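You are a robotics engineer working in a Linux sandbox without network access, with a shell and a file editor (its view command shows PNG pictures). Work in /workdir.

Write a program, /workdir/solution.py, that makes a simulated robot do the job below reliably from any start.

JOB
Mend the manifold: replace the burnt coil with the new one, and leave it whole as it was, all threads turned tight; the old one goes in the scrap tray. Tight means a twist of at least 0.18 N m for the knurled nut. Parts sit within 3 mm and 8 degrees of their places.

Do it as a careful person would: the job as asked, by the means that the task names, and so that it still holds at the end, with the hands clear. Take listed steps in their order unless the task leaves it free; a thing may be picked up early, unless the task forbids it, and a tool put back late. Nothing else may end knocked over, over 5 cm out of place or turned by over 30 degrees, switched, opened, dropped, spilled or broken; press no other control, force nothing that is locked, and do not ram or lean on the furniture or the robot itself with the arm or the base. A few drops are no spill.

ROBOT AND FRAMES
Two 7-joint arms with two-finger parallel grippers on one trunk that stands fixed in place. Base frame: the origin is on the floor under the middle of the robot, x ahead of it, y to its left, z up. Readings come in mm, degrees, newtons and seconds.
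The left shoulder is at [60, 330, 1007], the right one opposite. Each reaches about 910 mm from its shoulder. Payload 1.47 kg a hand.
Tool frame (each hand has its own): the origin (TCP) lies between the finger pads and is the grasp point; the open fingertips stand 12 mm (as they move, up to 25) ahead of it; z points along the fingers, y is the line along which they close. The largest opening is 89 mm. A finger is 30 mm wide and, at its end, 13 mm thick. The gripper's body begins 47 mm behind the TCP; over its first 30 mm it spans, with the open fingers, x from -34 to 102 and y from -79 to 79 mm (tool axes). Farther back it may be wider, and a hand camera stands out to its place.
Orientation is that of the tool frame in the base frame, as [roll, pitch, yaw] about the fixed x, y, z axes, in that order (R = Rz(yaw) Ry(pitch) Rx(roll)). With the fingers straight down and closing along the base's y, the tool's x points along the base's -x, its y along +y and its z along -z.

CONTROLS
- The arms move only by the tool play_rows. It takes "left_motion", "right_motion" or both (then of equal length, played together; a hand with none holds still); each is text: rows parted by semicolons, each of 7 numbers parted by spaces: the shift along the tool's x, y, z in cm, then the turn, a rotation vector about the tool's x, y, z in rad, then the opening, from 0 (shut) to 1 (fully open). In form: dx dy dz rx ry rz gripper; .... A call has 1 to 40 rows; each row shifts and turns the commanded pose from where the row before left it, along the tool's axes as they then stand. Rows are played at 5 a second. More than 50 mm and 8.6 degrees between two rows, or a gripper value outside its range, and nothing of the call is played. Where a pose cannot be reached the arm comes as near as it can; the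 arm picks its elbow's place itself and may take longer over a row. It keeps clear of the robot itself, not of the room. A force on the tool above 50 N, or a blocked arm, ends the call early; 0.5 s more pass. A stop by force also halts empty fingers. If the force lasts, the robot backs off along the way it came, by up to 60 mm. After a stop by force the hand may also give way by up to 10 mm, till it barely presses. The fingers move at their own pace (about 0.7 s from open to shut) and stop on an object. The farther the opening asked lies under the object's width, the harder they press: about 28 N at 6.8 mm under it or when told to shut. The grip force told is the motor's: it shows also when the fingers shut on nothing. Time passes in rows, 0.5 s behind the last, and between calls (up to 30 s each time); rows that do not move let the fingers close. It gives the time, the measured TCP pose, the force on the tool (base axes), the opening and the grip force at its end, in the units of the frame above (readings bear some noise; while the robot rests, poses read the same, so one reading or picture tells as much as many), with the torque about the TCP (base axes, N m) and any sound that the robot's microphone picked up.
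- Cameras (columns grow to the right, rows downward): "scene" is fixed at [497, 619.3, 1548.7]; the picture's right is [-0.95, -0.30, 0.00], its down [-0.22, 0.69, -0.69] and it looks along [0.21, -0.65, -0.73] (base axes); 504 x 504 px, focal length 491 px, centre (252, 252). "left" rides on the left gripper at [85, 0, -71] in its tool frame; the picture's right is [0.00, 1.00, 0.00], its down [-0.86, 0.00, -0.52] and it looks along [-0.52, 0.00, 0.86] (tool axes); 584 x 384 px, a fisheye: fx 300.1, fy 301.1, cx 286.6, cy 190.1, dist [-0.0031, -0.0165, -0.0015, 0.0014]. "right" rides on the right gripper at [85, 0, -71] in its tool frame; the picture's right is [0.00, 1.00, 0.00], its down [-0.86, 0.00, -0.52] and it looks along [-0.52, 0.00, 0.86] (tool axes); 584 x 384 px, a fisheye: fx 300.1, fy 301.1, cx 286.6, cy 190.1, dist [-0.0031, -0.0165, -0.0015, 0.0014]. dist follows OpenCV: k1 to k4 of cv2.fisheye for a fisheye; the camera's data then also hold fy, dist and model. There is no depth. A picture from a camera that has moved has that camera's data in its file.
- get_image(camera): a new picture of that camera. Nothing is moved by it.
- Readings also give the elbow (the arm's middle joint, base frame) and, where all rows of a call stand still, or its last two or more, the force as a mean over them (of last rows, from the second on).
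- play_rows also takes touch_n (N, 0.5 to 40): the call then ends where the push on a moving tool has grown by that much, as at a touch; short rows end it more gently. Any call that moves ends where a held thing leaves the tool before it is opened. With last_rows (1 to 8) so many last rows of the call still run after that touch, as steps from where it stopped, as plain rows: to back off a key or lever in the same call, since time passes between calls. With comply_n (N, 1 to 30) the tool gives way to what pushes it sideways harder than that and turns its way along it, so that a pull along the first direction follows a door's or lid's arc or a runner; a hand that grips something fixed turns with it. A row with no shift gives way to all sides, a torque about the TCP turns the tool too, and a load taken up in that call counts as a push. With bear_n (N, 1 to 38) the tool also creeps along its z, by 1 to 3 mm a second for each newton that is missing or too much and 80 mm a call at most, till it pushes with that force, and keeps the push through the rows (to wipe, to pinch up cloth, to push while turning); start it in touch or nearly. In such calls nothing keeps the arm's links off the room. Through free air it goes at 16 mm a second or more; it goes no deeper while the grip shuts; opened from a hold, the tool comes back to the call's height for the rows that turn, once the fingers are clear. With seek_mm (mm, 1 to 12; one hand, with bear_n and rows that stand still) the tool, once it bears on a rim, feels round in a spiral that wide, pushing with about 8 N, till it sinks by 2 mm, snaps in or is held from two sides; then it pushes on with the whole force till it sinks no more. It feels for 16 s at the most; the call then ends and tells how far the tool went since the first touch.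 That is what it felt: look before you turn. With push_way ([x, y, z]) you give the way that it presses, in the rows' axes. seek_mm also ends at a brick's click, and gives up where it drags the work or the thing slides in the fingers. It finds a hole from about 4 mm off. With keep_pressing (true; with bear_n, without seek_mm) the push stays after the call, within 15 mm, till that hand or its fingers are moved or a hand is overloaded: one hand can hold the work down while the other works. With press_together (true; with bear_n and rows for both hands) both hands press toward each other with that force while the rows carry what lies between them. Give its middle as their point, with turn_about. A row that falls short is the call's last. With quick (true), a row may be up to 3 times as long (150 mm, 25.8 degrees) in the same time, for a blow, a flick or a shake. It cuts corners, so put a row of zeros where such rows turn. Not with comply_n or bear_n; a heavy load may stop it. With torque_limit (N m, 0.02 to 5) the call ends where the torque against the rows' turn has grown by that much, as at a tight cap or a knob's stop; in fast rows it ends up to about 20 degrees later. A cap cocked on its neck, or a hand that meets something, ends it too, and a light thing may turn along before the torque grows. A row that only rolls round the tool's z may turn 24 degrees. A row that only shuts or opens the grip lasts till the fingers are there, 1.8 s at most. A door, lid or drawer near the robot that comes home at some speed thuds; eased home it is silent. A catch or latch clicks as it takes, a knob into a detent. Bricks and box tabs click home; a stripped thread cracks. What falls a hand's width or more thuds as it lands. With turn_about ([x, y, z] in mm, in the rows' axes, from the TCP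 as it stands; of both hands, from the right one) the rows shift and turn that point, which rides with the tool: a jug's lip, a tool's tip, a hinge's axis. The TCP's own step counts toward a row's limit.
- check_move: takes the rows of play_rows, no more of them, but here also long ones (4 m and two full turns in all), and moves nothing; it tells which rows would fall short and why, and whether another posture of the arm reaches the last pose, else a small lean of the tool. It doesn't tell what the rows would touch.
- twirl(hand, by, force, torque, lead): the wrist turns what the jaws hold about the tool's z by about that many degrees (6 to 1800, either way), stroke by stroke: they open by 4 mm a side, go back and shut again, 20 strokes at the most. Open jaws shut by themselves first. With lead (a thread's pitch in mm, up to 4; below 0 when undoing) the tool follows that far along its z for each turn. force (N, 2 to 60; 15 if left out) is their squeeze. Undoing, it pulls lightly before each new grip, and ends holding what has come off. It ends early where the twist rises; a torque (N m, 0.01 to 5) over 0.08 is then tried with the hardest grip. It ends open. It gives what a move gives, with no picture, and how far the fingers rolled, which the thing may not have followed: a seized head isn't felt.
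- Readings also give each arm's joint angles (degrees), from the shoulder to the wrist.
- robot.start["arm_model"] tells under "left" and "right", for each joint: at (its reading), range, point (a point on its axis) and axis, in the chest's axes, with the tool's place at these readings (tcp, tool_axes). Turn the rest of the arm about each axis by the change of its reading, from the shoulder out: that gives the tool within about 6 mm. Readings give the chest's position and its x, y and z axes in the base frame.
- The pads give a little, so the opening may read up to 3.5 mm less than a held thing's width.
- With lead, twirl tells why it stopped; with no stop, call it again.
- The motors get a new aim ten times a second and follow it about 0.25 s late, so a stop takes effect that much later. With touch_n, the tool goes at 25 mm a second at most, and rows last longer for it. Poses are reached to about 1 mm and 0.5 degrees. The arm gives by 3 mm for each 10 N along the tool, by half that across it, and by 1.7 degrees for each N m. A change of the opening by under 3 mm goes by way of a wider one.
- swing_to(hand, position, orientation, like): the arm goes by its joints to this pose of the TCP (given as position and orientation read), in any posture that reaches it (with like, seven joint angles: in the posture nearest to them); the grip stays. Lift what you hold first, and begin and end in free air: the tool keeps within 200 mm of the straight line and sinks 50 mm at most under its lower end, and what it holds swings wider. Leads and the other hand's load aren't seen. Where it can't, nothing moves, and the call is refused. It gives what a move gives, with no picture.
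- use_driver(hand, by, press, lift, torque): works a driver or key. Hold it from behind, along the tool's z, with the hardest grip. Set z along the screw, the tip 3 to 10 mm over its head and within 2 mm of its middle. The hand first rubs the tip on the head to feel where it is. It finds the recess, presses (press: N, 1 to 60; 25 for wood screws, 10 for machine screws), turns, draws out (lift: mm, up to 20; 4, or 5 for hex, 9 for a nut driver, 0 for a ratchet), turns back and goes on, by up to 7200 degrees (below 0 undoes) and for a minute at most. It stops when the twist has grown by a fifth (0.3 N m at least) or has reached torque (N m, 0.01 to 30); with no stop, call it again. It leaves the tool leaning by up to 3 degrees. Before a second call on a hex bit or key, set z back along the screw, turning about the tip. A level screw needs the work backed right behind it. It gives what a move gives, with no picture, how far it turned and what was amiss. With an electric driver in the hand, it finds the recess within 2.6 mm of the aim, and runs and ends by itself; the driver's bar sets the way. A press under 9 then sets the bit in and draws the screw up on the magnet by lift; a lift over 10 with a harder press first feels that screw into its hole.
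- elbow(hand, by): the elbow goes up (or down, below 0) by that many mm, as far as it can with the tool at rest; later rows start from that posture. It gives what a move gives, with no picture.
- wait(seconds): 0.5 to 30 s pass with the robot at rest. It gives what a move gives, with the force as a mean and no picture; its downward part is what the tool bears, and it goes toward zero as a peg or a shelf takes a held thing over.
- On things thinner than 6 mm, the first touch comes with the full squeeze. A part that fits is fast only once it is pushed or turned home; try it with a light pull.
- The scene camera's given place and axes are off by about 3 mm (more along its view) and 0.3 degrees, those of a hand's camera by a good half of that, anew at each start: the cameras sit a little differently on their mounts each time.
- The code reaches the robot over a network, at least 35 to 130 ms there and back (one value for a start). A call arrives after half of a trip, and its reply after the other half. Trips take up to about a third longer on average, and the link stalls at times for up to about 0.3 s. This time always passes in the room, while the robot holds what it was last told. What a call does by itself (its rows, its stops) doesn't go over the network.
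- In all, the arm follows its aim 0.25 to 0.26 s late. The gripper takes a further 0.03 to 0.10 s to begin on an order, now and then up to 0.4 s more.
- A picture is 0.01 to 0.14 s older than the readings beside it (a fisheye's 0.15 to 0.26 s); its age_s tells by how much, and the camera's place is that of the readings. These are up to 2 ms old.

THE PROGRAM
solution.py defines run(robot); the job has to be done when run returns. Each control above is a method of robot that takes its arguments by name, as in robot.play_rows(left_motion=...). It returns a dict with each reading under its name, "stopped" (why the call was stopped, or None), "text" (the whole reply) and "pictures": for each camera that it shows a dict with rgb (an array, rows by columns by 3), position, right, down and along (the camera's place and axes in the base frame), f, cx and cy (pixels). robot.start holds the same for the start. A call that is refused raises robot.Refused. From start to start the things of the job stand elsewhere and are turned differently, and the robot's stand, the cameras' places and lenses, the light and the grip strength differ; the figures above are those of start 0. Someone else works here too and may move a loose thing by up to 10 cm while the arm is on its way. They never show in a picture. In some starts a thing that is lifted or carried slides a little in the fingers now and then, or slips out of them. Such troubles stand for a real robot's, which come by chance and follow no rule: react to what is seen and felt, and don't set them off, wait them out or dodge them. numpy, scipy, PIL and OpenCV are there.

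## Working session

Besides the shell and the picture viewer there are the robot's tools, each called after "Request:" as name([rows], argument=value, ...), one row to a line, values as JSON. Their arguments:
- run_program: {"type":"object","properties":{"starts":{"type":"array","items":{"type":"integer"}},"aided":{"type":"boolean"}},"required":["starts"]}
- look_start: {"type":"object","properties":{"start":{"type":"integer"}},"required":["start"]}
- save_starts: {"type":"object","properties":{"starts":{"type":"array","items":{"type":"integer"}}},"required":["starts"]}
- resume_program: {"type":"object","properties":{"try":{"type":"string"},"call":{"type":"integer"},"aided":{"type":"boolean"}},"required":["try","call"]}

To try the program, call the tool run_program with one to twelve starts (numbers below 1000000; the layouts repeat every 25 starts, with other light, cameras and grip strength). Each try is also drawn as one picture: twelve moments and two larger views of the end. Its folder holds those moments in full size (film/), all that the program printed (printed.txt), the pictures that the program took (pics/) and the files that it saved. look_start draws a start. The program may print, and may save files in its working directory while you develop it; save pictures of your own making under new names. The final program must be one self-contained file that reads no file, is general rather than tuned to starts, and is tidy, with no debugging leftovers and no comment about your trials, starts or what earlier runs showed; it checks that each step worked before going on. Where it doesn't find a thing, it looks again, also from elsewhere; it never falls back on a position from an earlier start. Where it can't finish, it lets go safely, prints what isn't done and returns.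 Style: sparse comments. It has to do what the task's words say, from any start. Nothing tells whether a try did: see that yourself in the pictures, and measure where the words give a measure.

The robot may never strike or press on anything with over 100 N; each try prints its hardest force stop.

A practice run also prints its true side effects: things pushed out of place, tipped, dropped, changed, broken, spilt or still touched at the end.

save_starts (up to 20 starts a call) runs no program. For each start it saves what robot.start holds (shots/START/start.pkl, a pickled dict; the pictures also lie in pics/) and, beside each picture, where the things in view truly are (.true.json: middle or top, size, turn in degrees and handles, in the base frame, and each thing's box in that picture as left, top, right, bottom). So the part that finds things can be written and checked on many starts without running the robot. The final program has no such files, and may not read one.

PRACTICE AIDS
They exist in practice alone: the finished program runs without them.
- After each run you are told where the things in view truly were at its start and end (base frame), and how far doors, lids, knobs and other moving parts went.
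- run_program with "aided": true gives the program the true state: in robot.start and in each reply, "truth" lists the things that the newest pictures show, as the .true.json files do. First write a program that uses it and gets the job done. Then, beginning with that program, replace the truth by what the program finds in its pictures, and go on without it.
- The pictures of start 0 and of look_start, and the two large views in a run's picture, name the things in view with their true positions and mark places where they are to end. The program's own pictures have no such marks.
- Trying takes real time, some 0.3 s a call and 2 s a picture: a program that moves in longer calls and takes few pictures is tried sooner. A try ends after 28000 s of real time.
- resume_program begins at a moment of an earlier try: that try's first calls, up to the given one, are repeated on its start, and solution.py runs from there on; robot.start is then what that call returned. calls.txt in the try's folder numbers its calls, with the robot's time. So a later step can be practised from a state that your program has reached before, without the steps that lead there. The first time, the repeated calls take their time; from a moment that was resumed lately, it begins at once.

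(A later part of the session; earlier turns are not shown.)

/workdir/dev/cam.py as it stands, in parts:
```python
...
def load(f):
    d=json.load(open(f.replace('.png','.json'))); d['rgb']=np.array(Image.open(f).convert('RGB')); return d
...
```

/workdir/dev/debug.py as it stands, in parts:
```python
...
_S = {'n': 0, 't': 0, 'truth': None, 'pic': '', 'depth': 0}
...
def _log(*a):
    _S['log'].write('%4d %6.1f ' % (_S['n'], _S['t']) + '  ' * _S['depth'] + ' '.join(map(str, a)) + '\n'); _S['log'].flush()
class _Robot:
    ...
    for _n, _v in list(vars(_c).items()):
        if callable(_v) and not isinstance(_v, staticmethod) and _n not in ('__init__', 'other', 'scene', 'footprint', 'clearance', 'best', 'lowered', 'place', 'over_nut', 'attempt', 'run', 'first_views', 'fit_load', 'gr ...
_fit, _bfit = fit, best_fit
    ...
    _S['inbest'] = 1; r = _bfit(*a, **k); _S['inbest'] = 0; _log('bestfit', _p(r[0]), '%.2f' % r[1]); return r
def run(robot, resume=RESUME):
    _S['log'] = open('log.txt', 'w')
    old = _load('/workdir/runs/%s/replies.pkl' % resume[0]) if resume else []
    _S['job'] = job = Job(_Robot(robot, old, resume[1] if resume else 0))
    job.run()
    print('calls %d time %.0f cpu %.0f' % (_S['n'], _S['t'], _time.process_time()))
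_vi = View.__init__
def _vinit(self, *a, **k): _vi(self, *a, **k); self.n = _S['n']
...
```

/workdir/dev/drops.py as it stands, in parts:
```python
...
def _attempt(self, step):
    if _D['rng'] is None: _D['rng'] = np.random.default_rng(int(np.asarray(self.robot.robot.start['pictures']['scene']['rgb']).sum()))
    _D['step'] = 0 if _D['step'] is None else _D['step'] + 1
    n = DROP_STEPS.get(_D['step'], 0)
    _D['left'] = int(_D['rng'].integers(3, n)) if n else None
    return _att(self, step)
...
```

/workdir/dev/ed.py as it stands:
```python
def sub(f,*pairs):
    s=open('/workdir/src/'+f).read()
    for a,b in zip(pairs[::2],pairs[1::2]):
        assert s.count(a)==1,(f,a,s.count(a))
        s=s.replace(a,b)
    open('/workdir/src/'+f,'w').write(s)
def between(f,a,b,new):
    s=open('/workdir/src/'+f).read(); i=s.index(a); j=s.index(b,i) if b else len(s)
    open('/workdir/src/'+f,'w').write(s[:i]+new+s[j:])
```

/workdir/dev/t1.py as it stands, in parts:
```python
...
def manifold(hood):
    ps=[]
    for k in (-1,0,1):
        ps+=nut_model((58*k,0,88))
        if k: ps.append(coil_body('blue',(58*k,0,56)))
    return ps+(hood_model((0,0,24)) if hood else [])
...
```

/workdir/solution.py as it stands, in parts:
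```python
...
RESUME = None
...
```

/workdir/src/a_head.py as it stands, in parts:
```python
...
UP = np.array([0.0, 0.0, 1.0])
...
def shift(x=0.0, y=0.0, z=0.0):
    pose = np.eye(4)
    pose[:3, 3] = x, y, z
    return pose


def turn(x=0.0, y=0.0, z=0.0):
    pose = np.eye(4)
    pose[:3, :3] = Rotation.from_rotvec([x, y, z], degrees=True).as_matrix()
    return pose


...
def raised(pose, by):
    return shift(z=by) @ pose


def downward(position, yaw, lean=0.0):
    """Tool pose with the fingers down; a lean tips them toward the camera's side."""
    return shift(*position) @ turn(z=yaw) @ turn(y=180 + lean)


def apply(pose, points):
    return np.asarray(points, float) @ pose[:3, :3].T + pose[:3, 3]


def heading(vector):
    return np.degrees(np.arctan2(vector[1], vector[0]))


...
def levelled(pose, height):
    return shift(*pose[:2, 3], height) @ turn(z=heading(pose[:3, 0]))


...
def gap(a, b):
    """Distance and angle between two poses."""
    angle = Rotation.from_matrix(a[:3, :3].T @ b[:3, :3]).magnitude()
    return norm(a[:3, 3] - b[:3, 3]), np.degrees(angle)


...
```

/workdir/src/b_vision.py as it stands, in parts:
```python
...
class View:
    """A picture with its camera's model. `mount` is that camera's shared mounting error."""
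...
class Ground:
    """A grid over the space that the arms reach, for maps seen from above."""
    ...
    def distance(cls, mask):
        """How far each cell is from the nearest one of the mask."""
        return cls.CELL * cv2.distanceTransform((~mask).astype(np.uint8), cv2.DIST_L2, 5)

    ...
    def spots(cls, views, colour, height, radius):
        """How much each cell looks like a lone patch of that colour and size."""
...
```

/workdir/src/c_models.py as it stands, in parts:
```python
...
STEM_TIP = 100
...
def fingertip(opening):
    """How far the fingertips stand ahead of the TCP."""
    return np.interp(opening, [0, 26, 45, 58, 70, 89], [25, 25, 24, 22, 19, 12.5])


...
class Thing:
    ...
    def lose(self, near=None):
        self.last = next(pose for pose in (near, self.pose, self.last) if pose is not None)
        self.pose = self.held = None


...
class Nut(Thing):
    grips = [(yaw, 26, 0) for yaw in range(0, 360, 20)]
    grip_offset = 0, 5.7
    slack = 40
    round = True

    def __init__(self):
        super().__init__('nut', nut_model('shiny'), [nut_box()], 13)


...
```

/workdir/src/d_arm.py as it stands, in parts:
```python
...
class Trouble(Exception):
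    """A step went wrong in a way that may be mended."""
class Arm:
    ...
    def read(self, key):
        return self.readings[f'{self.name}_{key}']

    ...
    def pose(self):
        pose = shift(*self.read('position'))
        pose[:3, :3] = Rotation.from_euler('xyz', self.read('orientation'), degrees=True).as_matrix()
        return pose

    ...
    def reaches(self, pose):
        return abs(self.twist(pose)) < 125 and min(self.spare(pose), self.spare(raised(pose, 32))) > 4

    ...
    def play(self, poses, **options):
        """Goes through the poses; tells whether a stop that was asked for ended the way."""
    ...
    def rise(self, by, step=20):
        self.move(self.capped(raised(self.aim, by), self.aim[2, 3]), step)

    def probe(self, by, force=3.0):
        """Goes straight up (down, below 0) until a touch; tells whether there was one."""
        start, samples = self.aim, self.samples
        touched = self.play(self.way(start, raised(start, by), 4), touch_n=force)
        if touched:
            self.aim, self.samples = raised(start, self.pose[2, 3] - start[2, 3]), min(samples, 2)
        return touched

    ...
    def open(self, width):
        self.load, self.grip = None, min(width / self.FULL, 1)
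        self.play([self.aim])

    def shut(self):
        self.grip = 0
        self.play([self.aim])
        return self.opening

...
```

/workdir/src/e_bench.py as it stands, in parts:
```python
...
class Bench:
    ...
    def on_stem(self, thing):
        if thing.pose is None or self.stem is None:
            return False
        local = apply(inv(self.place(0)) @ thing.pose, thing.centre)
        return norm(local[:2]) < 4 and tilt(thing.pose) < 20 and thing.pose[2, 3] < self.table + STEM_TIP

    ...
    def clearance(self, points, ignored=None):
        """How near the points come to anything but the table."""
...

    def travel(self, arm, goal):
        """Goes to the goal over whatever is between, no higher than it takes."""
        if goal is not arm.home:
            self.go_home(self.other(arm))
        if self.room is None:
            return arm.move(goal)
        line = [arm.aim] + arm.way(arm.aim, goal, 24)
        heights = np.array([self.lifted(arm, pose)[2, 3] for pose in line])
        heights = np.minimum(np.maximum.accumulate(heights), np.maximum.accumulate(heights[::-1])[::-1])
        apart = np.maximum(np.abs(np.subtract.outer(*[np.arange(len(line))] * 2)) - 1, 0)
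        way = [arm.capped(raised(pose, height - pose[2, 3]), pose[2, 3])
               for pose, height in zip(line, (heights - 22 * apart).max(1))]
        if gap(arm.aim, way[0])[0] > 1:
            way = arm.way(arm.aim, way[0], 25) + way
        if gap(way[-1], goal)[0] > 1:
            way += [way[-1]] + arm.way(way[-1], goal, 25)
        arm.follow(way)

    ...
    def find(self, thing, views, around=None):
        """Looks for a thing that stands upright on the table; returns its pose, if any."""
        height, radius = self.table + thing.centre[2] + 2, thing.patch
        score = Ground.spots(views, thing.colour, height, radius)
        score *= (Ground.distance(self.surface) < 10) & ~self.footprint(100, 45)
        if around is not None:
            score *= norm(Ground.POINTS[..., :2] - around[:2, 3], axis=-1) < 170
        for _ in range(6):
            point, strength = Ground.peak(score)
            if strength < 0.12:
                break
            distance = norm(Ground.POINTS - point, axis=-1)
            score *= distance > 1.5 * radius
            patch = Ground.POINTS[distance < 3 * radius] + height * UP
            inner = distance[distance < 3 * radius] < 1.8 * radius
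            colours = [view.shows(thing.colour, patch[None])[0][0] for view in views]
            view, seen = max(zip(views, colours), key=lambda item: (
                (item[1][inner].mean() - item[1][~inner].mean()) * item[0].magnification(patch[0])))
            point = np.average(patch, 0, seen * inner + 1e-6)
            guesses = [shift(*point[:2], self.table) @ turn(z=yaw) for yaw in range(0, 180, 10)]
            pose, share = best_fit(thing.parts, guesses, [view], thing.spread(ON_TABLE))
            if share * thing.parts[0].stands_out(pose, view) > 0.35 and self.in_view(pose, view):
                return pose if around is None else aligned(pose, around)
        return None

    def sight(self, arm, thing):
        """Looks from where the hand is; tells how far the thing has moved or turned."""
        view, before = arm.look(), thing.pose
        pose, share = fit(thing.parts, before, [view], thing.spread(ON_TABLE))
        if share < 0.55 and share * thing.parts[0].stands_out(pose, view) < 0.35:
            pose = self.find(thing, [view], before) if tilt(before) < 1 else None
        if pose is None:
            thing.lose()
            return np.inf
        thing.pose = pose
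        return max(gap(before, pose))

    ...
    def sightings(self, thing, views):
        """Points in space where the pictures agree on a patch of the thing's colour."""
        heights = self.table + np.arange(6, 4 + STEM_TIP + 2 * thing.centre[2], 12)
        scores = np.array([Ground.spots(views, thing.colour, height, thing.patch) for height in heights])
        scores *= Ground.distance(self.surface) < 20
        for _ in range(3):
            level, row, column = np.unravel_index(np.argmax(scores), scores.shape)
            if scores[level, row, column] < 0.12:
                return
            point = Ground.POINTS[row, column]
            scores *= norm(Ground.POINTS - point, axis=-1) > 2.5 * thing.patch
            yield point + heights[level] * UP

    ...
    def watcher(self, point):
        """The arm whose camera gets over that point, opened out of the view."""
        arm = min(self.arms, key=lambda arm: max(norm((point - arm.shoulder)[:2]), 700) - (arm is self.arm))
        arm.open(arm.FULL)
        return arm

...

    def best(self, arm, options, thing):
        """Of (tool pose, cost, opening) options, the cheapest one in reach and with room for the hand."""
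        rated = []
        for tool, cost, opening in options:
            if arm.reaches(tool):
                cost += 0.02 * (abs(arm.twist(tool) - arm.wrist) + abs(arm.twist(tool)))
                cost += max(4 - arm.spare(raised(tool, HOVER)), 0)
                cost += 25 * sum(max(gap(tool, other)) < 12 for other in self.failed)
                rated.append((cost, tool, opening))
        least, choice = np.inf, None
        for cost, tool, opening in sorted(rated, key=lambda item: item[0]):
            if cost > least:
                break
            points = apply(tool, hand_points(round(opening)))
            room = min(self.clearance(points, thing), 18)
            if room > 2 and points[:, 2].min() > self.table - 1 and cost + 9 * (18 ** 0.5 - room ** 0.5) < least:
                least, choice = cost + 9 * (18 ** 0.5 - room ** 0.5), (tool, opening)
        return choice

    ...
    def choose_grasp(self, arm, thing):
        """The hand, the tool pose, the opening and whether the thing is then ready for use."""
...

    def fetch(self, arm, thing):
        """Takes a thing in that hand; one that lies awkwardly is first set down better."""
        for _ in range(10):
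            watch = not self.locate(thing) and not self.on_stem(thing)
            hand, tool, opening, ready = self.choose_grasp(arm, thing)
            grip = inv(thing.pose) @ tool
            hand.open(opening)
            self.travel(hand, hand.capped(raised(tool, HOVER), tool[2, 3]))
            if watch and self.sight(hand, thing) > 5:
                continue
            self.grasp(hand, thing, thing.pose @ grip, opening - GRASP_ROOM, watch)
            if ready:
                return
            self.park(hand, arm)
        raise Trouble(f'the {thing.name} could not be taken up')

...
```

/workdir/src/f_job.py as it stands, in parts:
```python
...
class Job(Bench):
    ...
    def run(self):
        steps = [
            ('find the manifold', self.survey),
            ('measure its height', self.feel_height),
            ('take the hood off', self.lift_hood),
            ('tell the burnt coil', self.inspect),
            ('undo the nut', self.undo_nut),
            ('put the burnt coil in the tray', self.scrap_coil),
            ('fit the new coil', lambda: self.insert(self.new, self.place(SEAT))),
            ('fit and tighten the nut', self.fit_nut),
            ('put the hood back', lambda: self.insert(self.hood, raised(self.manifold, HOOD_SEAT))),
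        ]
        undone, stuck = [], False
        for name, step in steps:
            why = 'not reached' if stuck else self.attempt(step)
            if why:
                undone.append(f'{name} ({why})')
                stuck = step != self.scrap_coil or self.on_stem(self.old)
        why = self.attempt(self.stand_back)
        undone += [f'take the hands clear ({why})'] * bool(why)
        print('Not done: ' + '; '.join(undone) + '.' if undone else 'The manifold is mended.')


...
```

View /workdir/dev/v.png

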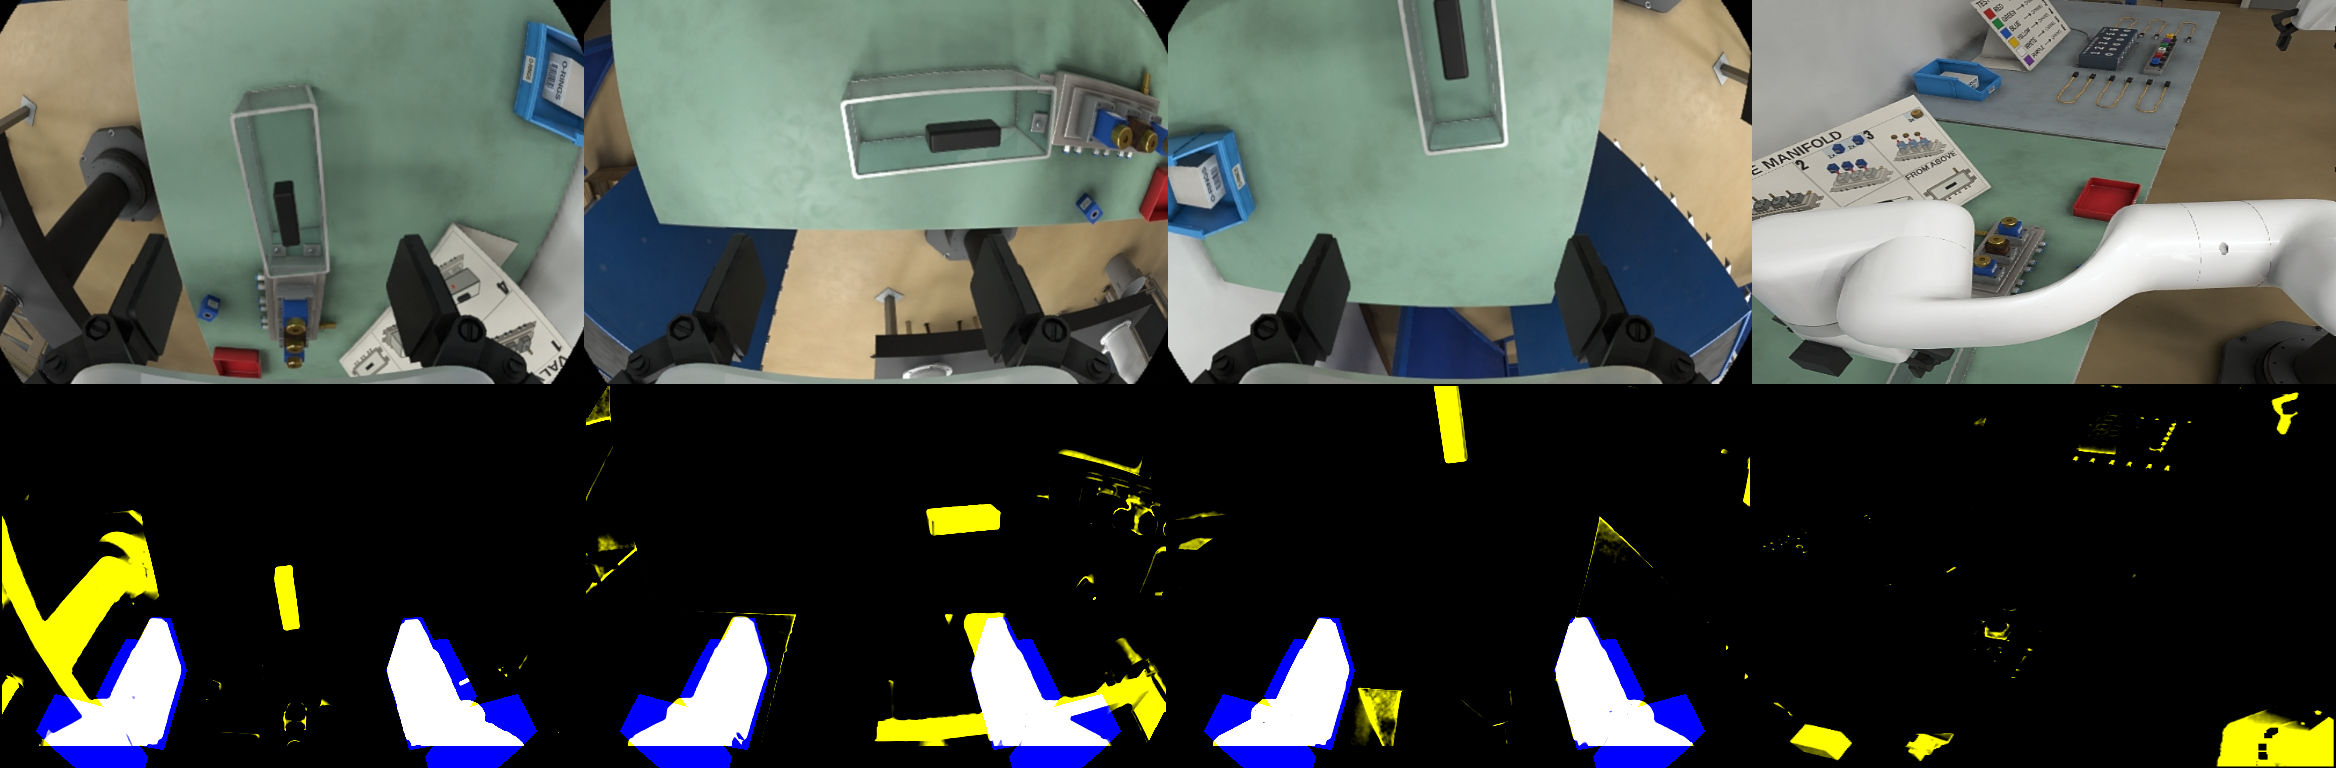

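```bash
cd /workdir; cat > dev/tmp2.py <<'E'
from ed import *
sub('e_bench.py',
'''        heights = self.table + np.arange(6, 4 + STEM_TIP + 2 * thing.centre[2], 12)
        scores = np.array([Ground.spots(views, thing.colour, height, thing.patch) for height in heights])
        scores *= Ground.distance(self.surface) < 20
''','''        heights = self.table + np.arange(6, STEM_TIP + 15 + thing.centre[2], 12)
        each = np.sort([[Ground.spots([view], thing.colour, height, thing.patch) for height in heights]
                        for view in views], axis=0)
        scores = (each[-2] + 0.5 * each[-3]) * (Ground.distance(self.surface) < 20)
''',
'''            if room > 2 and points[:, 2].min() > self.table - 1 and cost + 9 * (18 ** 0.5 - room ** 0.5) < least:
                least, choice = cost + 9 * (18 ** 0.5 - room ** 0.5), (tool, opening)
''','''            if room > needed and points[:, 2].min() > self.table - 1:
                cost += 9 * (np.sqrt(18) - np.sqrt(room))
                if cost < least:
                    least, choice = cost, (tool, opening)
''',
"def best(self, arm, options, thing):","def best(self, arm, options, thing, needed=2.0):",
'''        thing.lose()
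        raise Trouble(f'the {thing.name} cannot be got at')
''','''        return None

    def drag(self, arm, thing):
        """Draws a thing that the fingers cannot get round into the open, by pressing on its top."""
        points = apply(thing.pose, thing.points)
        top = shift(*apply(thing.pose, thing.centre)[:2], points[:, 2].max()) @ levelled(self.manifold, 0)[:3, :3].T
        raise NotImplementedError
''')
between('e_bench.py','    def drag(','    def fetch(','''    def drag(self, arm, thing):
        """Draws a thing that the fingers cannot get round into the open, by pressing on its top."""
        points, yaws = apply(thing.pose, thing.points), heading(self.manifold[:3, 0]) + np.arange(0, 360, 15)
        top = np.r_[apply(thing.pose, thing.centre)[:2], points[:, 2].max()]
        options = [(downward(top, yaw, lean) @ shift(0, aside, -fingertip(0)), 0.3 * abs(lean) + abs(aside), 0)
                   for yaw in yaws for lean in (0, 15, 30) for aside in np.arange(-6, 7, 1.5)]
        plan = self.best(arm, options, thing, needed=0.5)
        if plan is None:
            thing.lose()
            raise Trouble(f'the {thing.name} cannot be got at')
        way = max((turn(z=yaw)[:3, 0] for yaw in yaws), key=lambda way: way[0] * -0.5 + sum(
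            min(self.clearance(points + far * way + 8 * UP, thing), 15) for far in (5, 10, 20, 35, 50)))
        arm.shut()
        self.travel(arm, raised(plan[0], 40))
        thing.lose()
        if arm.probe(-55, force=4):
            arm.play(arm.way(arm.aim, shift(*55 * way) @ arm.aim, 5), touch_n=15)
        arm.rise(100)

''')
sub('e_bench.py','''            hand, tool, opening, ready = self.choose_grasp(arm, thing)
''','''            choice = self.choose_grasp(arm, thing)
            if choice is None:
                self.drag(self.watcher(thing.pose[:3, 3]), thing)
                continue
            hand, tool, opening, ready = choice
''')
sub('f_job.py','''            if why:
                undone.append(f'{name} ({why})')
                stuck = step != self.scrap_coil or self.on_stem(self.old)
''','''            if why:
                undone.append(f'{name} ({why})')
                stuck = stuck or step != self.scrap_coil or self.on_stem(self.old)
''')
E
dev/py dev/tmp2.py; grep -n 'TROUBLE\|= locate' runs/019_start7/log.txt | cut -c1-150; grep -n '^ *30[0-9] ' runs/019_start7/log.txt | cut -c1-150 | head -20
```

```text
61:  28   42.9       TROUBLE the hood slipped out of the fingers
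267: 154  264.8     = locate True hood (674.7 114.2 767.0 y-90.1 t0.0) ERR [-0.33  0.23  0.46] yaw -0.1 tilt 0.0/2
393: 234  407.7         TROUBLE the nut slipped out of the fingers
512: 307  503.9     = locate True nut (668.7 132.3 806.6 y172.5 t138.4) ERR [ 0.47  0.27 -0.28] yaw 0.0 tilt 138.4/25
516: 307  503.9         TROUBLE the nut cannot be got at
571: 340  547.4     = locate True nut (664.0 134.2 794.9 y123.0 t22.5) ERR [ 0.03  0.67 -1.14] yaw 0.0 tilt 22.5/25
575: 340  547.4         TROUBLE the nut cannot be got at
631: 373  594.6     = locate True nut (663.6 134.2 794.5 y71.9 t22.7) ERR [-0.24  0.68 -1.48] yaw 0.0 tilt 22.7/25
635: 373  594.6         TROUBLE the nut cannot be got at
690: 406  642.2     = locate True nut (663.8 133.8 794.6 y126.4 t18.7) ERR [-0.05  0.74 -1.24] yaw 0.0 tilt 18.7/25
694: 406  642.2         TROUBLE the nut cannot be got at
498: 300  494.6       > l 1  [632.2, 135.1, 872.0] j7 81.5 F [-0.24, 0.32, 0.13] tz -0.03 w 88.7 0.0  
499: 301  494.6       IMG left
500: 301  494.6       travel left (632.0 136.0 859.6 y0.1 t180.0)
501: 302  498.4         > l 15  [632.8, 135.8, 859.9] j7 -3.1 F [0.3, 0.4, -0.2] tz 0.01 w 88.7 0.0  
502: 303  499.2       > l 1  [632.8, 135.8, 860.0] j7 -3.1 F [0.18, -0.05, -0.24] tz 0.01 w 88.7 0.1  
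503: 304  499.2       IMG left
504: 304  499.2       travel left (632.0 136.0 871.6 y-89.9 t180.0)
505: 305  503.1         > l 15  [631.8, 135.9, 871.9] j7 -86.0 F [0.2, 0.8, 0.4] tz -0.02 w 88.7 0.1  
506: 306  503.9       > l 1  [631.9, 136.0, 872.0] j7 -86.0 F [0.28, -0.25, 0.01] tz 0.0 w 88.7 0.1  
507: 307  503.9       IMG left
508: 307  503.9       recognise nut . [632.   136.   745.57]
509: 307  503.9         bestfit (667.0 130.6 797.6 y-15.6 t110.5) 0.27
510: 307  503.9         bestfit (668.7 132.3 806.6 y-7.5 t138.4) 0.41
511: 307  503.9       = recognise (668.7 132.3 806.6 y-7.5 t138.4) nut ERR [ 0.47  0.27 -0.28] yaw 0.0 tilt 138.4/25
512: 307  503.9     = locate True nut (668.7 132.3 806.6 y172.5 t138.4) ERR [ 0.47  0.27 -0.28] yaw 0.0 tilt 138.4/25
513: 307  503.9     fetch left nut
514: 307  503.9       locate nut
515: 307  503.9       choose_grasp left nut
516: 307  503.9         TROUBLE the nut cannot be got at
517: 307  503.9 make_safe
```

```bash
cd /workdir; cat > dev/tmp2.py <<'E'
from ed import *
sub('c_models.py',"    slack = 40\n","    slack = 40\n    twins = [np.eye(4), turn(x=180)]\n")
sub('e_bench.py','''        line = [arm.aim] + arm.way(arm.aim, goal, 24)
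''','''        line = [arm.aim]
        for stop in self.sidestep(arm, arm.aim, goal) + self.sidestep(arm, goal, arm.aim) + [goal]:
            line += arm.way(line[-1], stop, 24)
''','''    def travel(self, arm, goal):''','''    def sidestep(self, arm, end, other_end):
        """A small load crosses the row of valves the short way, not along the gaps between them."""
        (x, y, _), (_, other_y, _) = apply(inv(self.manifold), [end[:3, 3], other_end[:3, 3]])
        beside = shift(*self.manifold[:3, 1] * (75 if other_y > 45 else -75)) @ end
        over_row = abs(x) < 80 and abs(y) < 25 and gap(end, other_end)[0] > 80
        return [beside] if arm.load and arm.load is not self.hood and over_row and arm.reaches(beside) else []

    def travel(self, arm, goal):''')
s=open('/workdir/dev/debug.py').read()
a=s.index("def run(robot, resume=RESUME)"); b=s.index("_vi = View.__init__")
s=s[:a]+'''def _save(job):
    st = dict(n=_S['n'], step=_S['step'], job={k: getattr(job, k) for k in ('manifold', 'stem', 'surface', 'room', 'failed')}, arm=job.arm and job.arm.name,
              arms=[{**{k: getattr(a, k) for k in ('mount', 'aim', 'grip', 'width', 'samples')}, 'load': a.load and a.load.name} for a in job.arms],
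              things=[{k: getattr(t, k) for k in ('pose', 'last', 'held', 'bias')} for t in job.things])
    import zlib
    with open('states.pkl', 'ab') as h: _pickle.dump((_S['n'], zlib.compress(_pickle.dumps(st))), h)
    _log('STATE', _S['step'])
def _restore(job, run, n):
    import zlib
    st = None
    with open('/workdir/runs/%s/states.pkl' % run, 'rb') as h:
        while True:
            try: k, z = _pickle.load(h)
            except EOFError: break
            if k == n: st = _pickle.loads(zlib.decompress(z))
    vars(job).update(st['job']); job.arm = job.arms[st['arm'] == 'right']
    for t, d in zip(job.things, st['things']): vars(t).update(d)
    for a, d in zip(job.arms, st['arms']):
        vars(a).update(d); a.load = next((t for t in job.things if t.name == d['load']), None)
    _S['n'] = n; _S['from'] = st['step']
_S['step'] = -1; _S['from'] = None
_at0, _ms0 = Job.attempt, Job.make_safe
def _at1(self, step):
    _S['step'] += 1
    if _S['from'] is not None:
        if _S['step'] < _S['from']: return None
        if _S['step'] == _S['from']: _S.get('on_resume', Job.make_safe)(self)
    if _S['step'] > _S.get('until', 99) and step != self.stand_back: return 'skipped'
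    _save(self); return _at0(self, step)
def _ms1(self): _save(self); return _ms0(self)
Job.attempt, Job.make_safe = _at1, _ms1
def run(robot, resume=RESUME):
    _S['log'] = open('log.txt', 'w')
    _S['job'] = job = Job(_Robot(robot, [], 0))
    if resume: _restore(job, *resume)
    job.run()
    print('calls %d time %.0f cpu %.0f' % (_S['n'], _S['t'], _time.process_time()))
'''+s[b:]
s=s.replace("'standing')","'standing', 'sidestep')")
open('/workdir/dev/debug.py','w').write(s)
s=open('/workdir/dev/drops.py').read()
s=s.replace("np.random.default_rng(int(np.asarray(self.robot.robot.start['pictures']['scene']['rgb']).sum()))","np.random.default_rng()")
open('/workdir/dev/drops.py','w').write(s)
E
dev/py dev/tmp2.py; EXP=dev/drops.py dev/build
```

```text
1702 solution.py
```

Request:
run_program(starts=[7,0,4,9], aided=true)

```text
start 7: the program ran to its end; ended at 2458 s after 1371 calls; force stops 0; side effects: vb burnt on the floor; vb burnt was dropped, not set down; picture: runs/020_start7/film.png
truly, at the start (base frame, mm): coil middle [675.0, 158.0, 812.0], turned -90.0 degrees; new coil middle [699.0, 398.0, 756.0], turned -61.0 degrees; coil middle [675.0, 42.0, 812.0], turned -90.0 degrees; clear hood middle [675.0, 100.0, 819.0], turned -90.0 degrees; knurled nut middle [675.0, 158.0, 834.0], turned -90.0 degrees; knurled nut middle [675.0, 100.0, 834.0], turned -90.0 degrees; knurled nut middle [675.0, 42.0, 834.0], turned -90.0 degrees; burnt coil middle [675.0, 100.0, 812.0], turned -90.0 degrees; scrap tray top [692.0, -147.0, 744.0], turned -109.0 degrees
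truly, at the end (base frame, mm): coil middle [675.0, 158.0, 812.0], turned -90.0 degrees; new coil middle [674.0, 100.0, 812.0], turned -92.0 degrees; coil middle [675.0, 42.0, 812.0], turned -90.0 degrees; clear hood middle [640.0, 612.0, 795.0], turned -83.0 degrees; knurled nut middle [675.0, 158.0, 834.0], turned -90.0 degrees; knurled nut middle [675.0, 101.0, 835.0], turned -165.0 degrees; knurled nut middle [675.0, 42.0, 834.0], turned -90.0 degrees; burnt coil middle [185.0, 440.0, 13.0], turned -9.0 degrees; scrap tray top [692.0, -147.0, 744.0], turned -109.0 degrees
TEST DROP hood row 6 of 26 [660.7, 316.1, 981.7]
31 47s TROUBLE the hood slipped out of the fingers
  found hood (679.0 175.6 790.8 y-83.0 t32.4) ERR [-0.71  0.14 -0.3 ] yaw 0.0 tilt 32.4/32
TEST DROP nut row 12 of 14 [631.2, 311.8, 801.7]
132 225s TROUBLE the nut slipped out of the fingers
  found nut (632.0 311.0 739.6 y-153.8 t0.0) ERR [0.02 1.04 0.05] yaw 0.0 tilt 0.0/0
TEST DROP burnt coil row 5 of 20 [627.5, 17.6, 899.1]
182 297s TROUBLE the burnt coil slipped out of the fingers
349 577s TROUBLE the burnt coil is nowhere to be seen
517 871s TROUBLE the burnt coil is nowhere to be seen
685 1183s TROUBLE the burnt coil is nowhere to be seen
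853 1497s TROUBLE the burnt coil is nowhere to be seen
TEST DROP new coil row 1 of 3 [672.6, 101.0, 892.3]
876 1545s TROUBLE the new coil slipped out of the fingers
  found new coil (674.7 100.6 831.0 y82.6 t179.4) ERR [-0.46  0.73  0.03] yaw 1.6 tilt 179.4/0
  found new coil (544.1 86.2 756.6 y23.5 t89.9) ERR [-0.27 -0.08 -0.39] yaw 0.5 tilt 89.9/90
TEST DROP nut row 10 of 20 [619.6, 100.6, 889.1]
986 1722s TROUBLE the nut slipped out of the fingers
  found nut (511.3 141.2 739.6 y147.5 t0.0) ERR [0.26 1.23 0.05] yaw 0.0 tilt 0.0/180
1016 1765s TROUBLE the fingers missed the nut
  found nut (510.8 140.8 739.6 y135.8 t0.0) ERR [-0.22  0.79  0.05] yaw 0.0 tilt 0.0/180
1145 2016s TROUBLE the nut does not get tight
1254 2233s TROUBLE the nut does not get tight
1363 2450s TROUBLE the nut does not get tight
Not done: put the burnt coil in the tray (the burnt coil is nowhere to be seen); fit and tighten the nut (the nut does not get tight); put the hood back (not reached).
calls 1366 time 2458 cpu 444

start 0: the program ran to its end; ended at 691 s after 425 calls; force stops 0; side effects: none; picture: runs/020_start0/film.png
truly, at the start (base frame, mm): coil middle [725.0, 208.0, 812.0], turned -90.0 degrees; new coil middle [578.0, 136.0, 756.0], turned -35.0 degrees; coil middle [725.0, 92.0, 812.0], turned -90.0 degrees; clear hood middle [725.0, 150.0, 819.0], turned -90.0 degrees; knurled nut middle [725.0, 208.0, 834.0], turned -90.0 degrees; knurled nut middle [725.0, 150.0, 834.0], turned -90.0 degrees; knurled nut middle [725.0, 92.0, 834.0], turned -90.0 degrees; burnt coil middle [725.0, 150.0, 812.0], turned -90.0 degrees; scrap tray top [603.0, -95.0, 744.0], turned -91.0 degrees; scrap tray middle [603.0, -95.0, 757.0], turned -91.0 degrees
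truly, at the end (base frame, mm): coil middle [725.0, 208.0, 812.0], turned -90.0 degrees; new coil middle [725.0, 150.0, 812.0], turned 87.0 degrees; coil middle [725.0, 92.0, 812.0], turned -90.0 degrees; clear hood middle [725.0, 149.0, 819.0], turned -90.0 degrees; knurled nut middle [725.0, 208.0, 834.0], turned -90.0 degrees; knurled nut middle [725.0, 150.0, 834.0], turned 72.0 degrees; knurled nut middle [725.0, 92.0, 834.0], turned -90.0 degrees; burnt coil middle [603.0, -97.0, 760.0], turned 93.0 degrees; scrap tray top [603.0, -95.0, 744.0], turned -91.0 degrees
TEST DROP hood row 14 of 17 [712.0, 481.4, 888.7]
31 50s TROUBLE the hood slipped out of the fingers
  found hood (709.2 464.3 739.8 y-89.7 t0.0) ERR [-0.8   0.32  0.35] yaw 0.3 tilt 0.0/0
TEST DROP burnt coil row 9 of 19 [614.9, -30.1, 876.1]
146 244s TROUBLE the burnt coil slipped out of the fingers
  found burnt coil (633.3 73.3 771.5 y-117.4 t179.1) ERR [-0.78  0.02 -0.46] yaw -0.4 tilt 179.1/0
  found burnt coil (602.7 -96.7 775.3 y92.7 t176.6) ERR [ 0.02 -0.63 -0.65] yaw -0.3 tilt 176.6/0
TEST DROP nut row 12 of 19 [724.9, 151.2, 896.1]
251 412s TROUBLE the nut slipped out of the fingers
  found nut (651.5 155.9 739.8 y177.3 t0.0) ERR [-0.45 -0.08  0.35] yaw 0.0 tilt 0.0/0
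The manifold is mended.
calls 422 time 691 cpu 63

start 4: the program ran to its end; ended at 379 s after 261 calls; force stops 0; side effects: vb nut on the floor; picture: runs/020_start4/film.png
truly, at the start (base frame, mm): coil middle [675.0, 108.0, 812.0], turned -90.0 degrees; new coil middle [577.0, -2.0, 756.0], turned 166.0 degrees; coil middle [675.0, -8.0, 812.0], turned -90.0 degrees; clear hood middle [675.0, 50.0, 819.0], turned -90.0 degrees; knurled nut middle [675.0, 108.0, 834.0], turned -90.0 degrees; knurled nut middle [675.0, 50.0, 834.0], turned -90.0 degrees; knurled nut middle [675.0, -8.0, 834.0], turned -90.0 degrees; burnt coil middle [675.0, 50.0, 812.0], turned -90.0 degrees; scrap tray top [721.0, -255.0, 744.0], turned -73.0 degrees; scrap tray middle [721.0, -255.0, 757.0], turned -73.0 degrees
truly, at the end (base frame, mm): coil middle [675.0, 108.0, 812.0], turned -90.0 degrees; new coil middle [577.0, -2.0, 756.0], turned 166.0 degrees; coil middle [675.0, -8.0, 812.0], turned -90.0 degrees; clear hood middle [678.0, 375.0, 795.0], turned -90.0 degrees; knurled nut middle [675.0, 108.0, 834.0], turned -90.0 degrees; knurled nut middle [675.0, -8.0, 834.0], turned -90.0 degrees; burnt coil middle [675.0, 50.0, 812.0], turned -90.0 degrees; scrap tray top [721.0, -255.0, 744.0], turned -73.0 degrees; leaflet middle [923.0, 113.0, 873.0], turned -103.0 degrees; scrap tray middle [721.0, -255.0, 757.0], turned -73.0 degrees
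TEST DROP hood row 3 of 8 [676.0, 56.5, 964.2]
28 39s TROUBLE the hood slipped out of the fingers
  found hood (675.2 49.8 763.5 y-89.8 t0.0) ERR [ 0.21 -0.19  0.01] yaw 0.2 tilt 0.0/0
85 125s TROUBLE the left arm was held up: out of reach
86 126s TROUBLE the nut slipped out of the fingers
  found nut (675.5 50.2 829.1 y-61.9 t0.0) ERR [ 0.51  0.18 -0.35] yaw 0.0 tilt 0.0/0
TEST DROP nut row 5 of 15 [583.1, 183.3, 832.4]
157 238s TROUBLE the nut slipped out of the fingers
245 368s TROUBLE the left arm was held up: out of reach
247 370s TROUBLE the left arm was held up: out of reach
249 372s TROUBLE the left arm was held up: out of reach
251 373s TROUBLE the left arm was held up: out of reach
253 375s TROUBLE the left arm was held up: out of reach
255 376s TROUBLE the left arm was held up: out of reach
257 378s TROUBLE the left arm was held up: out of reach
259 379s TROUBLE the left arm was held up: out of reach
Not done: undo the nut (the left arm was held up: out of reach); put the burnt coil in the tray (not reached); fit the new coil (not reached); fit and tighten the nut (not reached); put the hood back (not reached); take the hands clear (the left arm was held up: out of reach).
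calls 259 time 379 cpu 43

start 9: the program ran to its end; ended at 1657 s after 1078 calls; force stops 0; side effects: vb burnt was dropped, not set down; picture: runs/020_start9/film.png
truly, at the start (base frame, mm): coil middle [675.0, 158.0, 812.0], turned -90.0 degrees; new coil middle [537.0, 117.0, 756.0], turned -23.0 degrees; coil middle [675.0, 42.0, 812.0], turned -90.0 degrees; clear hood middle [675.0, 100.0, 819.0], turned -90.0 degrees; knurled nut middle [675.0, 158.0, 834.0], turned -90.0 degrees; knurled nut middle [675.0, 100.0, 834.0], turned -90.0 degrees; knurled nut middle [675.0, 42.0, 834.0], turned -90.0 degrees; burnt coil middle [675.0, 100.0, 812.0], turned -90.0 degrees; scrap tray top [585.0, -195.0, 744.0], turned -67.0 degrees; scrap tray middle [585.0, -195.0, 757.0], turned -67.0 degrees
truly, at the end (base frame, mm): coil middle [675.0, 158.0, 812.0], turned -90.0 degrees; new coil middle [674.0, 100.0, 812.0], turned -92.0 degrees; coil middle [675.0, 42.0, 812.0], turned -90.0 degrees; clear hood middle [675.0, 99.0, 819.0], turned -90.0 degrees; knurled nut middle [675.0, 158.0, 834.0], turned -90.0 degrees; knurled nut middle [675.0, 100.0, 834.0], turned 167.0 degrees; knurled nut middle [675.0, 42.0, 834.0], turned -90.0 degrees; burnt coil middle [611.0, -186.0, 760.0], turned 146.0 degrees; scrap tray top [590.0, -191.0, 744.0], turned -68.0 degrees
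of 15 [547.4, 287.5, 807.1]
162 254s TROUBLE the nut slipped out of the fingers
  found nut (605.3 216.4 739.5 y-90.1 t0.0) ERR [0.32 0.4  0.03] yaw 0.0 tilt 0.0/0
TEST DROP burnt coil row 18 of 21 [577.4, -201.6, 872.0]
212 326s TROUBLE the burnt coil slipped out of the fingers
  found burnt coil (610.1 -183.8 774.3 y145.1 t177.2) ERR [-0.19  2.61 -1.7 ] yaw -0.9 tilt 177.2/180
TEST DROP new coil row 19 of 23 [675.3, 100.3, 891.8]
248 389s TROUBLE the new coil slipped out of the fingers
  found new coil (579.8 -63.8 756.8 y-166.5 t90.4) ERR [ 0.54 -0.34 -0.29] yaw -0.5 tilt 90.4/90
  found new coil (533.2 -38.7 771.5 y-166.7 t179.8) ERR [ 0.16  0.37 -0.49] yaw 0.3 tilt 179.8/180
  found new coil (531.9 -32.0 756.6 y-166.5 t90.2) ERR [-0.39 -0.54 -0.49] yaw 0.5 tilt 90.2/90
  found new coil (533.4 -40.6 771.5 y-166.2 t179.8) ERR [ 0.4   0.38 -0.54] yaw -0.2 tilt 179.8/180
  found new coil (532.2 -32.3 756.4 y-166.0 t90.2) ERR [ 0.05  0.19 -0.65] yaw -0.0 tilt 90.2/90
  found new coil (534.6 -43.8 771.5 y-166.2 t179.6) ERR [ 0.49  0.27 -0.51] yaw -0.2 tilt 179.6/180
  found new coil (533.0 -32.2 756.6 y-166.3 t90.2) ERR [-0.24  0.28 -0.49] yaw -0.3 tilt 90.2/90
  found new coil (535.0 -43.6 771.7 y-166.6 t179.8) ERR [-0.06 -0.54 -0.31] yaw 0.4 tilt 179.8/180
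  found new coil (533.7 -31.3 756.7 y-166.8 t90.3) ERR [ 0.41  0.09 -0.42] yaw 0.2 tilt 90.3/90
  found new coil (535.0 -43.7 771.4 y-166.7 t179.8) 
589 911s TROUBLE the new coil could not be taken up
  found new coil (533.2 -30.4 756.3 y-166.7 t90.0) ERR [-0.12 -0.02 -0.73] yaw 0.3 tilt 90.0/90
  found new coil (534.9 -42.9 771.3 y-167.0 t179.9) 
  found new coil (540.4 -62.5 756.4 y-167.1 t89.8) ERR [-0.2   0.14 -0.51] yaw -0.1 tilt 89.8/90
  found new coil (537.5 -47.7 771.5 y-166.7 t179.7) ERR [ 0.43  0.34 -0.5 ] yaw 0.3 tilt 179.7/0
  found new coil (539.4 -63.9 756.5 y-166.9 t89.9) ERR [-0.23 -0.35 -0.42] yaw 0.1 tilt 89.9/90
  found new coil (536.6 -47.0 771.6 y-166.9 t179.8) ERR [ 0.51 -0.02 -0.42] yaw 0.1 tilt 179.8/180
  found new coil (532.8 -33.2 756.2 y-166.8 t90.1) ERR [ 0.49  0.25 -0.82] yaw 0.2 tilt 90.1/90
  found new coil (534.9 -42.6 771.4 y-166.8 t179.8) 
  found new coil (540.6 -62.8 756.2 y-166.5 t89.7) ERR [-0.11 -0.25 -0.7 ] yaw 0.5 tilt 89.7/90
TEST DROP nut row 9 of 19 [618.7, 100.3, 881.1]
933 1446s TROUBLE the nut slipped out of the fingers
  found nut (584.0 158.2 739.5 y-16.7 t0.0) ERR [0.01 0.17 0.03] yaw 0.0 tilt 0.0/0
The manifold is mended.
calls 1073 time 1657 cpu 263
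```

```bash
cd /workdir; W=150 dev/lg 020_start7 1040 1160 all | grep -v -e 'regrip_nut' -e ' fit ' -e 'l 1 \[' | cut -c1-130 | head -64; echo; W=200 dev/lg 020_start4 83 86 all;  W=200 dev/lg 020_start4 243 248 all
```

```text
1041 1804.4 > l 10 [509.7,139.8,836.4] j7 37.2 F [-0.3,0.1,-0.1] tz 0.01 w 48.7 0.0 
1041 1804.4 sight left nut
1043 1805.2 = sight 0.37 nut (510.8 141.2 739.6 y135.8 t0.0) ERR [-0.23 1.16 0.05] yaw 0.0 tilt 0.0/180
1043 1805.2 grasp left nut (510.8 141.2 766.1 y15.8 t180.0) 26 True
1044 1806.5 > l 2 [510.0,141.3,797.2] j7 35.3 F [-0.6,-0.2,-0.7] tz -0.01 w 48.7 0.1 
1045 1808.9 > l 9 {touch_n: 3.0} [511.2,140.6,766.6] j7 34.5 F [0.6,0.3,0.4] tz -0.01 w 48.7 0.0 
1045 1808.9 sight left nut
1047 1809.8 = sight 0.25 nut (510.5 141.1 739.6 y135.8 t0.0) ERR [-0.48 1.12 0.05] yaw 0.0 tilt 0.0/180
1050 1812.0 bestfit (518.9 143.2 747.2 y135.9 t2.8) 0.54
1051 1817.4 > l 16 [674.7,100.6,884.0] j7 33.3 F [0.4,0.3,0.4] tz -0.03 w 25.7 28.2 
1052 1819.0 > l 5 [676.4,100.4,883.8] j7 141.0 F [-0.1,0.2,-0.3] tz 0.01 w 25.7 27.8 
1052 1819.0 present (674.8 100.5 839.6 y-109.4 t0.0) 14
1053 1820.8 > l 5 [675.5,100.2,880.2] j7 140.0 F [-0.1,-0.3,-1.0] tz 0.01 w 25.7 27.7 
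1055 1821.6 bestfit (675.7 100.1 853.7 y-109.7 t1.7) 0.55
1055 1821.6 = check_hold 0 nut held (0.3 0.0 -27.1 y-60.0 t0.0) ERR [ 0.81 -0.09 -0.15] yaw 0.0 tilt 0.1/180
1057 1826.7 > l 7 {touch_n: 3.0} [674.6,100.1,854.8] j7 139.5 F [1.0,-1.4,-1.3] tz -0.02 w 25.7 28.3 @7 TOUCH 
1059 1827.5 bestfit (676.3 98.4 826.6 y-109.8 t4.9) 0.56
1059 1827.5 = check_hold 0 nut held (0.3 0.0 -27.1 y-60.0 t0.0) ERR [ 0.76 -0.14 -0.45] yaw 0.0 tilt 0.1/180
1060 1837.8 > l 39 {bear_n: 3} [674.8,100.6,854.8] j7 -126.7 F [2.4,-1.2,2.6] tz -0.02 w 25.7 28.0 
1061 1839.0 > l 2 {touch_n: 4} [674.8,100.5,854.7] j7 -126.6 F [0.3,-1.7,-0.1] tz 0.01 w 25.7 27.7 @2 TOUCH 
1063 1841.1 > l 1 {seconds: 0.5} [674.4,101.3,854.7] j7 -126.6 F [-0.1,0.11,0.03] tz 0.03 w 36.7 0.0 
1064 1842.2 > l 1 {seconds: 0.5} [674.4,101.3,854.7] j7 -126.6 F [-0.04,0.1,-0.25] tz 0.02 w 36.7 0.1 
1065 1843.2 > l 1 {seconds: 0.5} [674.4,101.3,854.7] j7 -126.6 F [0.0,-0.04,0.19] tz 0.01 w 36.7 0.0 
1067 1847.0 > l 12 [674.3,101.1,854.9] j7 128.8 F [0.0,-0.6,0.2] tz -0.01 w 36.7 0.1 
1070 1853.5 > l 20 {torque_limit: 0.15} [675.2,100.4,854.3] j7 -146.6 F [0.0,-1.1,-1.0] tz 0.04 w 25.1 27.8 
1072 1857.6 > l 13 [674.5,100.7,853.6] j7 127.3 F [-0.3,0.8,-0.1] tz -0.02 w 37.7 0.0 
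1075 1864.1 > l 20 {torque_limit: 0.15} [674.6,100.6,855.3] j7 -147.8 F [1.7,-1.6,3.0] tz 0.01 w 25.5 27.8 
1077 1868.3 > l 13 [674.5,101.1,853.8] j7 127.4 F [-0.7,0.0,-0.1] tz -0.01 w 36.8 0.1 
1080 1874.9 > l 20 {torque_limit: 0.15} [674.3,100.9,854.0] j7 -148.1 F [-1.4,-1.5,1.5] tz 0.03 w 25.7 27.9 
1082 1879.1 > l 13 [674.0,101.6,853.7] j7 127.1 F [0.4,0.9,-0.1] tz 0.0 w 36.8 0.0 
1085 1886.2 > l 20 {torque_limit: 0.15} [674.4,100.9,854.0] j7 -148.2 F [0.5,-0.3,0.0] tz 0.0 w 25.8 28.2 
1087 1890.6 > l 13 [674.3,100.1,853.5] j7 127.3 F [0.4,0.0,0.1] tz 0.0 w 36.8 0.1 
1090 1897.0 > l 20 {torque_limit: 0.15} [674.4,100.0,853.6] j7 -148.0 F [0.3,0.5,0.8] tz -0.03 w 25.9 28.1 
1092 1901.2 > l 13 [674.1,100.7,854.4] j7 127.1 F [-0.1,0.3,0.4] tz 0.04 w 36.8 0.0 
1095 1907.7 > l 20 {torque_limit: 0.15} [674.3,100.6,853.8] j7 -148.1 F [0.6,0.5,0.0] tz -0.02 w 25.7 27.7 
1097 1911.9 > l 13 [674.1,100.0,854.2] j7 127.4 F [0.6,-0.9,-0.5] tz 0.01 w 36.2 0.0 
1100 1918.5 > l 20 {torque_limit: 0.15} [674.9,100.2,853.8] j7 -147.9 F [-1.1,0.2,0.0] tz -0.01 w 25.1 28.4 
1102 1922.7 > l 13 [675.0,100.5,854.6] j7 127.2 F [0.3,-0.6,-0.9] tz 0.01 w 37.4 0.0 
1105 1929.3 > l 20 {torque_limit: 0.15} [674.3,100.5,854.6] j7 -148.2 F [0.6,0.6,2.6] tz 0.03 w 25.7 28.1 
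1107 1933.7 > l 13 [674.7,100.8,853.6] j7 127.0 F [0.5,0.1,0.1] tz -0.01 w 36.4 0.1 
1110 1940.1 > l 20 {torque_limit: 0.15} [674.8,100.7,854.5] j7 -148.5 F [-0.3,-0.5,0.5] tz 0.0 w 25.8 28.1 
1112 1944.3 > l 13 [675.2,101.2,854.5] j7 127.5 F [0.6,-0.1,0.1] tz 0.01 w 36.6 0.0 
1115 1951.0 > l 20 {torque_limit: 0.15} [674.6,100.3,854.7] j7 -147.1 F [-1.1,0.8,2.5] tz 0.0 w 25.9 28.0 
1117 1955.3 > l 13 [675.5,100.3,854.5] j7 126.1 F [-0.1,0.6,-0.5] tz -0.04 w 36.7 0.0 
1120 1961.7 > l 20 {torque_limit: 0.15} [674.7,99.9,854.4] j7 -148.2 F [0.2,-0.3,-0.2] tz 0.02 w 25.9 28.1 
1122 1965.9 > l 13 [675.2,100.7,854.8] j7 126.4 F [0.5,0.1,0.4] tz -0.01 w 36.6 0.1 
1125 1972.7 > l 20 {torque_limit: 0.15} [674.2,100.7,853.3] j7 -148.0 F [0.2,0.1,-0.3] tz 0.02 w 26.2 28.2 
1127 1976.9 > l 13 [674.7,100.6,853.7] j7 126.8 F [-1.5,-0.4,0.3] tz 0.0 w 37.0 0.1 
1130 1983.4 > l 20 {torque_limit: 0.15} [675.2,100.3,854.0] j7 -148.4 F [-1.0,-0.5,0.1] tz -0.04 w 25.7 27.9 
1132 1987.6 > l 13 [675.3,100.5,854.5] j7 127.4 F [0.6,0.4,0.1] tz -0.02 w 36.9 0.0 
1135 1994.3 > l 20 {torque_limit: 0.15} [675.1,100.3,854.2] j7 -147.9 F [0.0,0.8,0.1] tz -0.05 w 25.1 27.7 
1137 1998.5 > l 13 [674.8,101.4,853.8] j7 127.2 F [0.1,-0.2,-0.3] tz -0.01 w 37.4 0.1 
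1140 2004.9 > l 20 {torque_limit: 0.15} [674.9,100.4,853.9] j7 -147.9 F [-1.8,-0.8,0.2] tz 0.0 w 25.2 28.3 
1142 2009.4 > l 13 [674.1,101.0,854.4] j7 127.3 F [-0.4,0.3,0.6] tz -0.02 w 37.7 0.0 
1145 2015.8 > l 20 {torque_limit: 0.15} [674.8,100.3,855.0] j7 -148.4 F [0.8,0.0,1.6] tz 0.01 w 25.6 28.1 
1145 2015.8 TROUBLE the nut does not get tight
1145 2015.8 STATE 7
1145 2015.8 make_safe
1147 2018.8 > l 7 [675.3,101.9,979.0] j7 -150.9 F [-0.6,0.0,-0.7] tz 0.0 w 35.8 0.1 
1147 2018.8 fit_nut
1147 2018.8 start_nut
1147 2018.8 take_nut
1147 2018.8 locate nut
1147 2018.8 reach_nut 0.00

 83 122.9 > l 13 [674.9,50.2,855.1] j7 142.4 F [-3.5,2.7,0.1] tz -0.03 w 25.9 27.5 
 84 123.9 > l 2 {touch_n: 4} [675.0,50.1,855.1] j7 142.8 F [-1.0,1.9,-4.1] tz 0.0 w 25.9 28.0 
 85 124.9 > l 2 [674.0,50.7,864.3] j7 143.3 F [1.1,2.7,-19.1] tz 0.0 w 25.2 28.1 
 85 124.9 TROUBLE the left arm was held up: out of reach
 85 124.9 STATE 4
 85 124.9 make_safe
 85 124.9 park left
 85 124.9 set_down left (547.6 236.4 766.1 y112.6 t180.0) 739.55
 86 126.0 > l 15 [675.6,48.2,880.1] j7 143.5 F [-0.7,-0.6,-0.1] tz -0.01 w 0.0 22.7 @1 the held thing left the tool 
 86 126.0 TROUBLE the nut slipped out of the fingers
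 243 364.3 recognise nut . [676. 48. 829.55]
 243 364.3 bestfit (679.1 54.9 830.8 y63.3 t54.5) 0.19
 243 364.3 bestfit (683.4 44.7 837.6 y75.6 t130.6) 0.23
 243 364.3 = recognise None nut 
 244 367.5 > l 1 [675.1,49.5,919.3] j7 -41.8 F [-0.32,0.17,-0.05] tz 0.01 w 88.5 0.0 
 245 368.5 > l 5 [672.9,42.9,918.9] j7 -41.7 F [-0.5,0.6,-0.6] tz -0.02 w 88.5 0.1 [left hand out of reach,approached as far as the arm can: row 2 (row 2: joint 1 at its end (1 is at the shoulder); sh
 245 368.5 TROUBLE the left arm was held up: out of reach
 245 368.5 STATE 4
 245 368.5 make_safe
 246 369.3 > l 1 [672.8,42.5,919.2] j7 -41.7 F [-0.24,-0.25,-0.08] tz -0.01 w 88.5 0.0 
 247 370.1 > l 4 [673.4,45.6,925.9] j7 -42.4 F [0.7,0.3,-0.2] tz 0.01 w 88.5 0.1 [left hand out of reach,approached as far as the arm can: row 1 (row 1: joint 1 at its end (1 is at the shoulder); shor
 247 370.1 TROUBLE the left arm was held up: out of reach
 247 370.1 STATE 4
 247 370.1 make_safe
 248 370.8 > l 1 [673.5,45.5,926.3] j7 -42.5 F [-0.16,0.01,0.14] tz 0.0 w 88.5 0.0 
```

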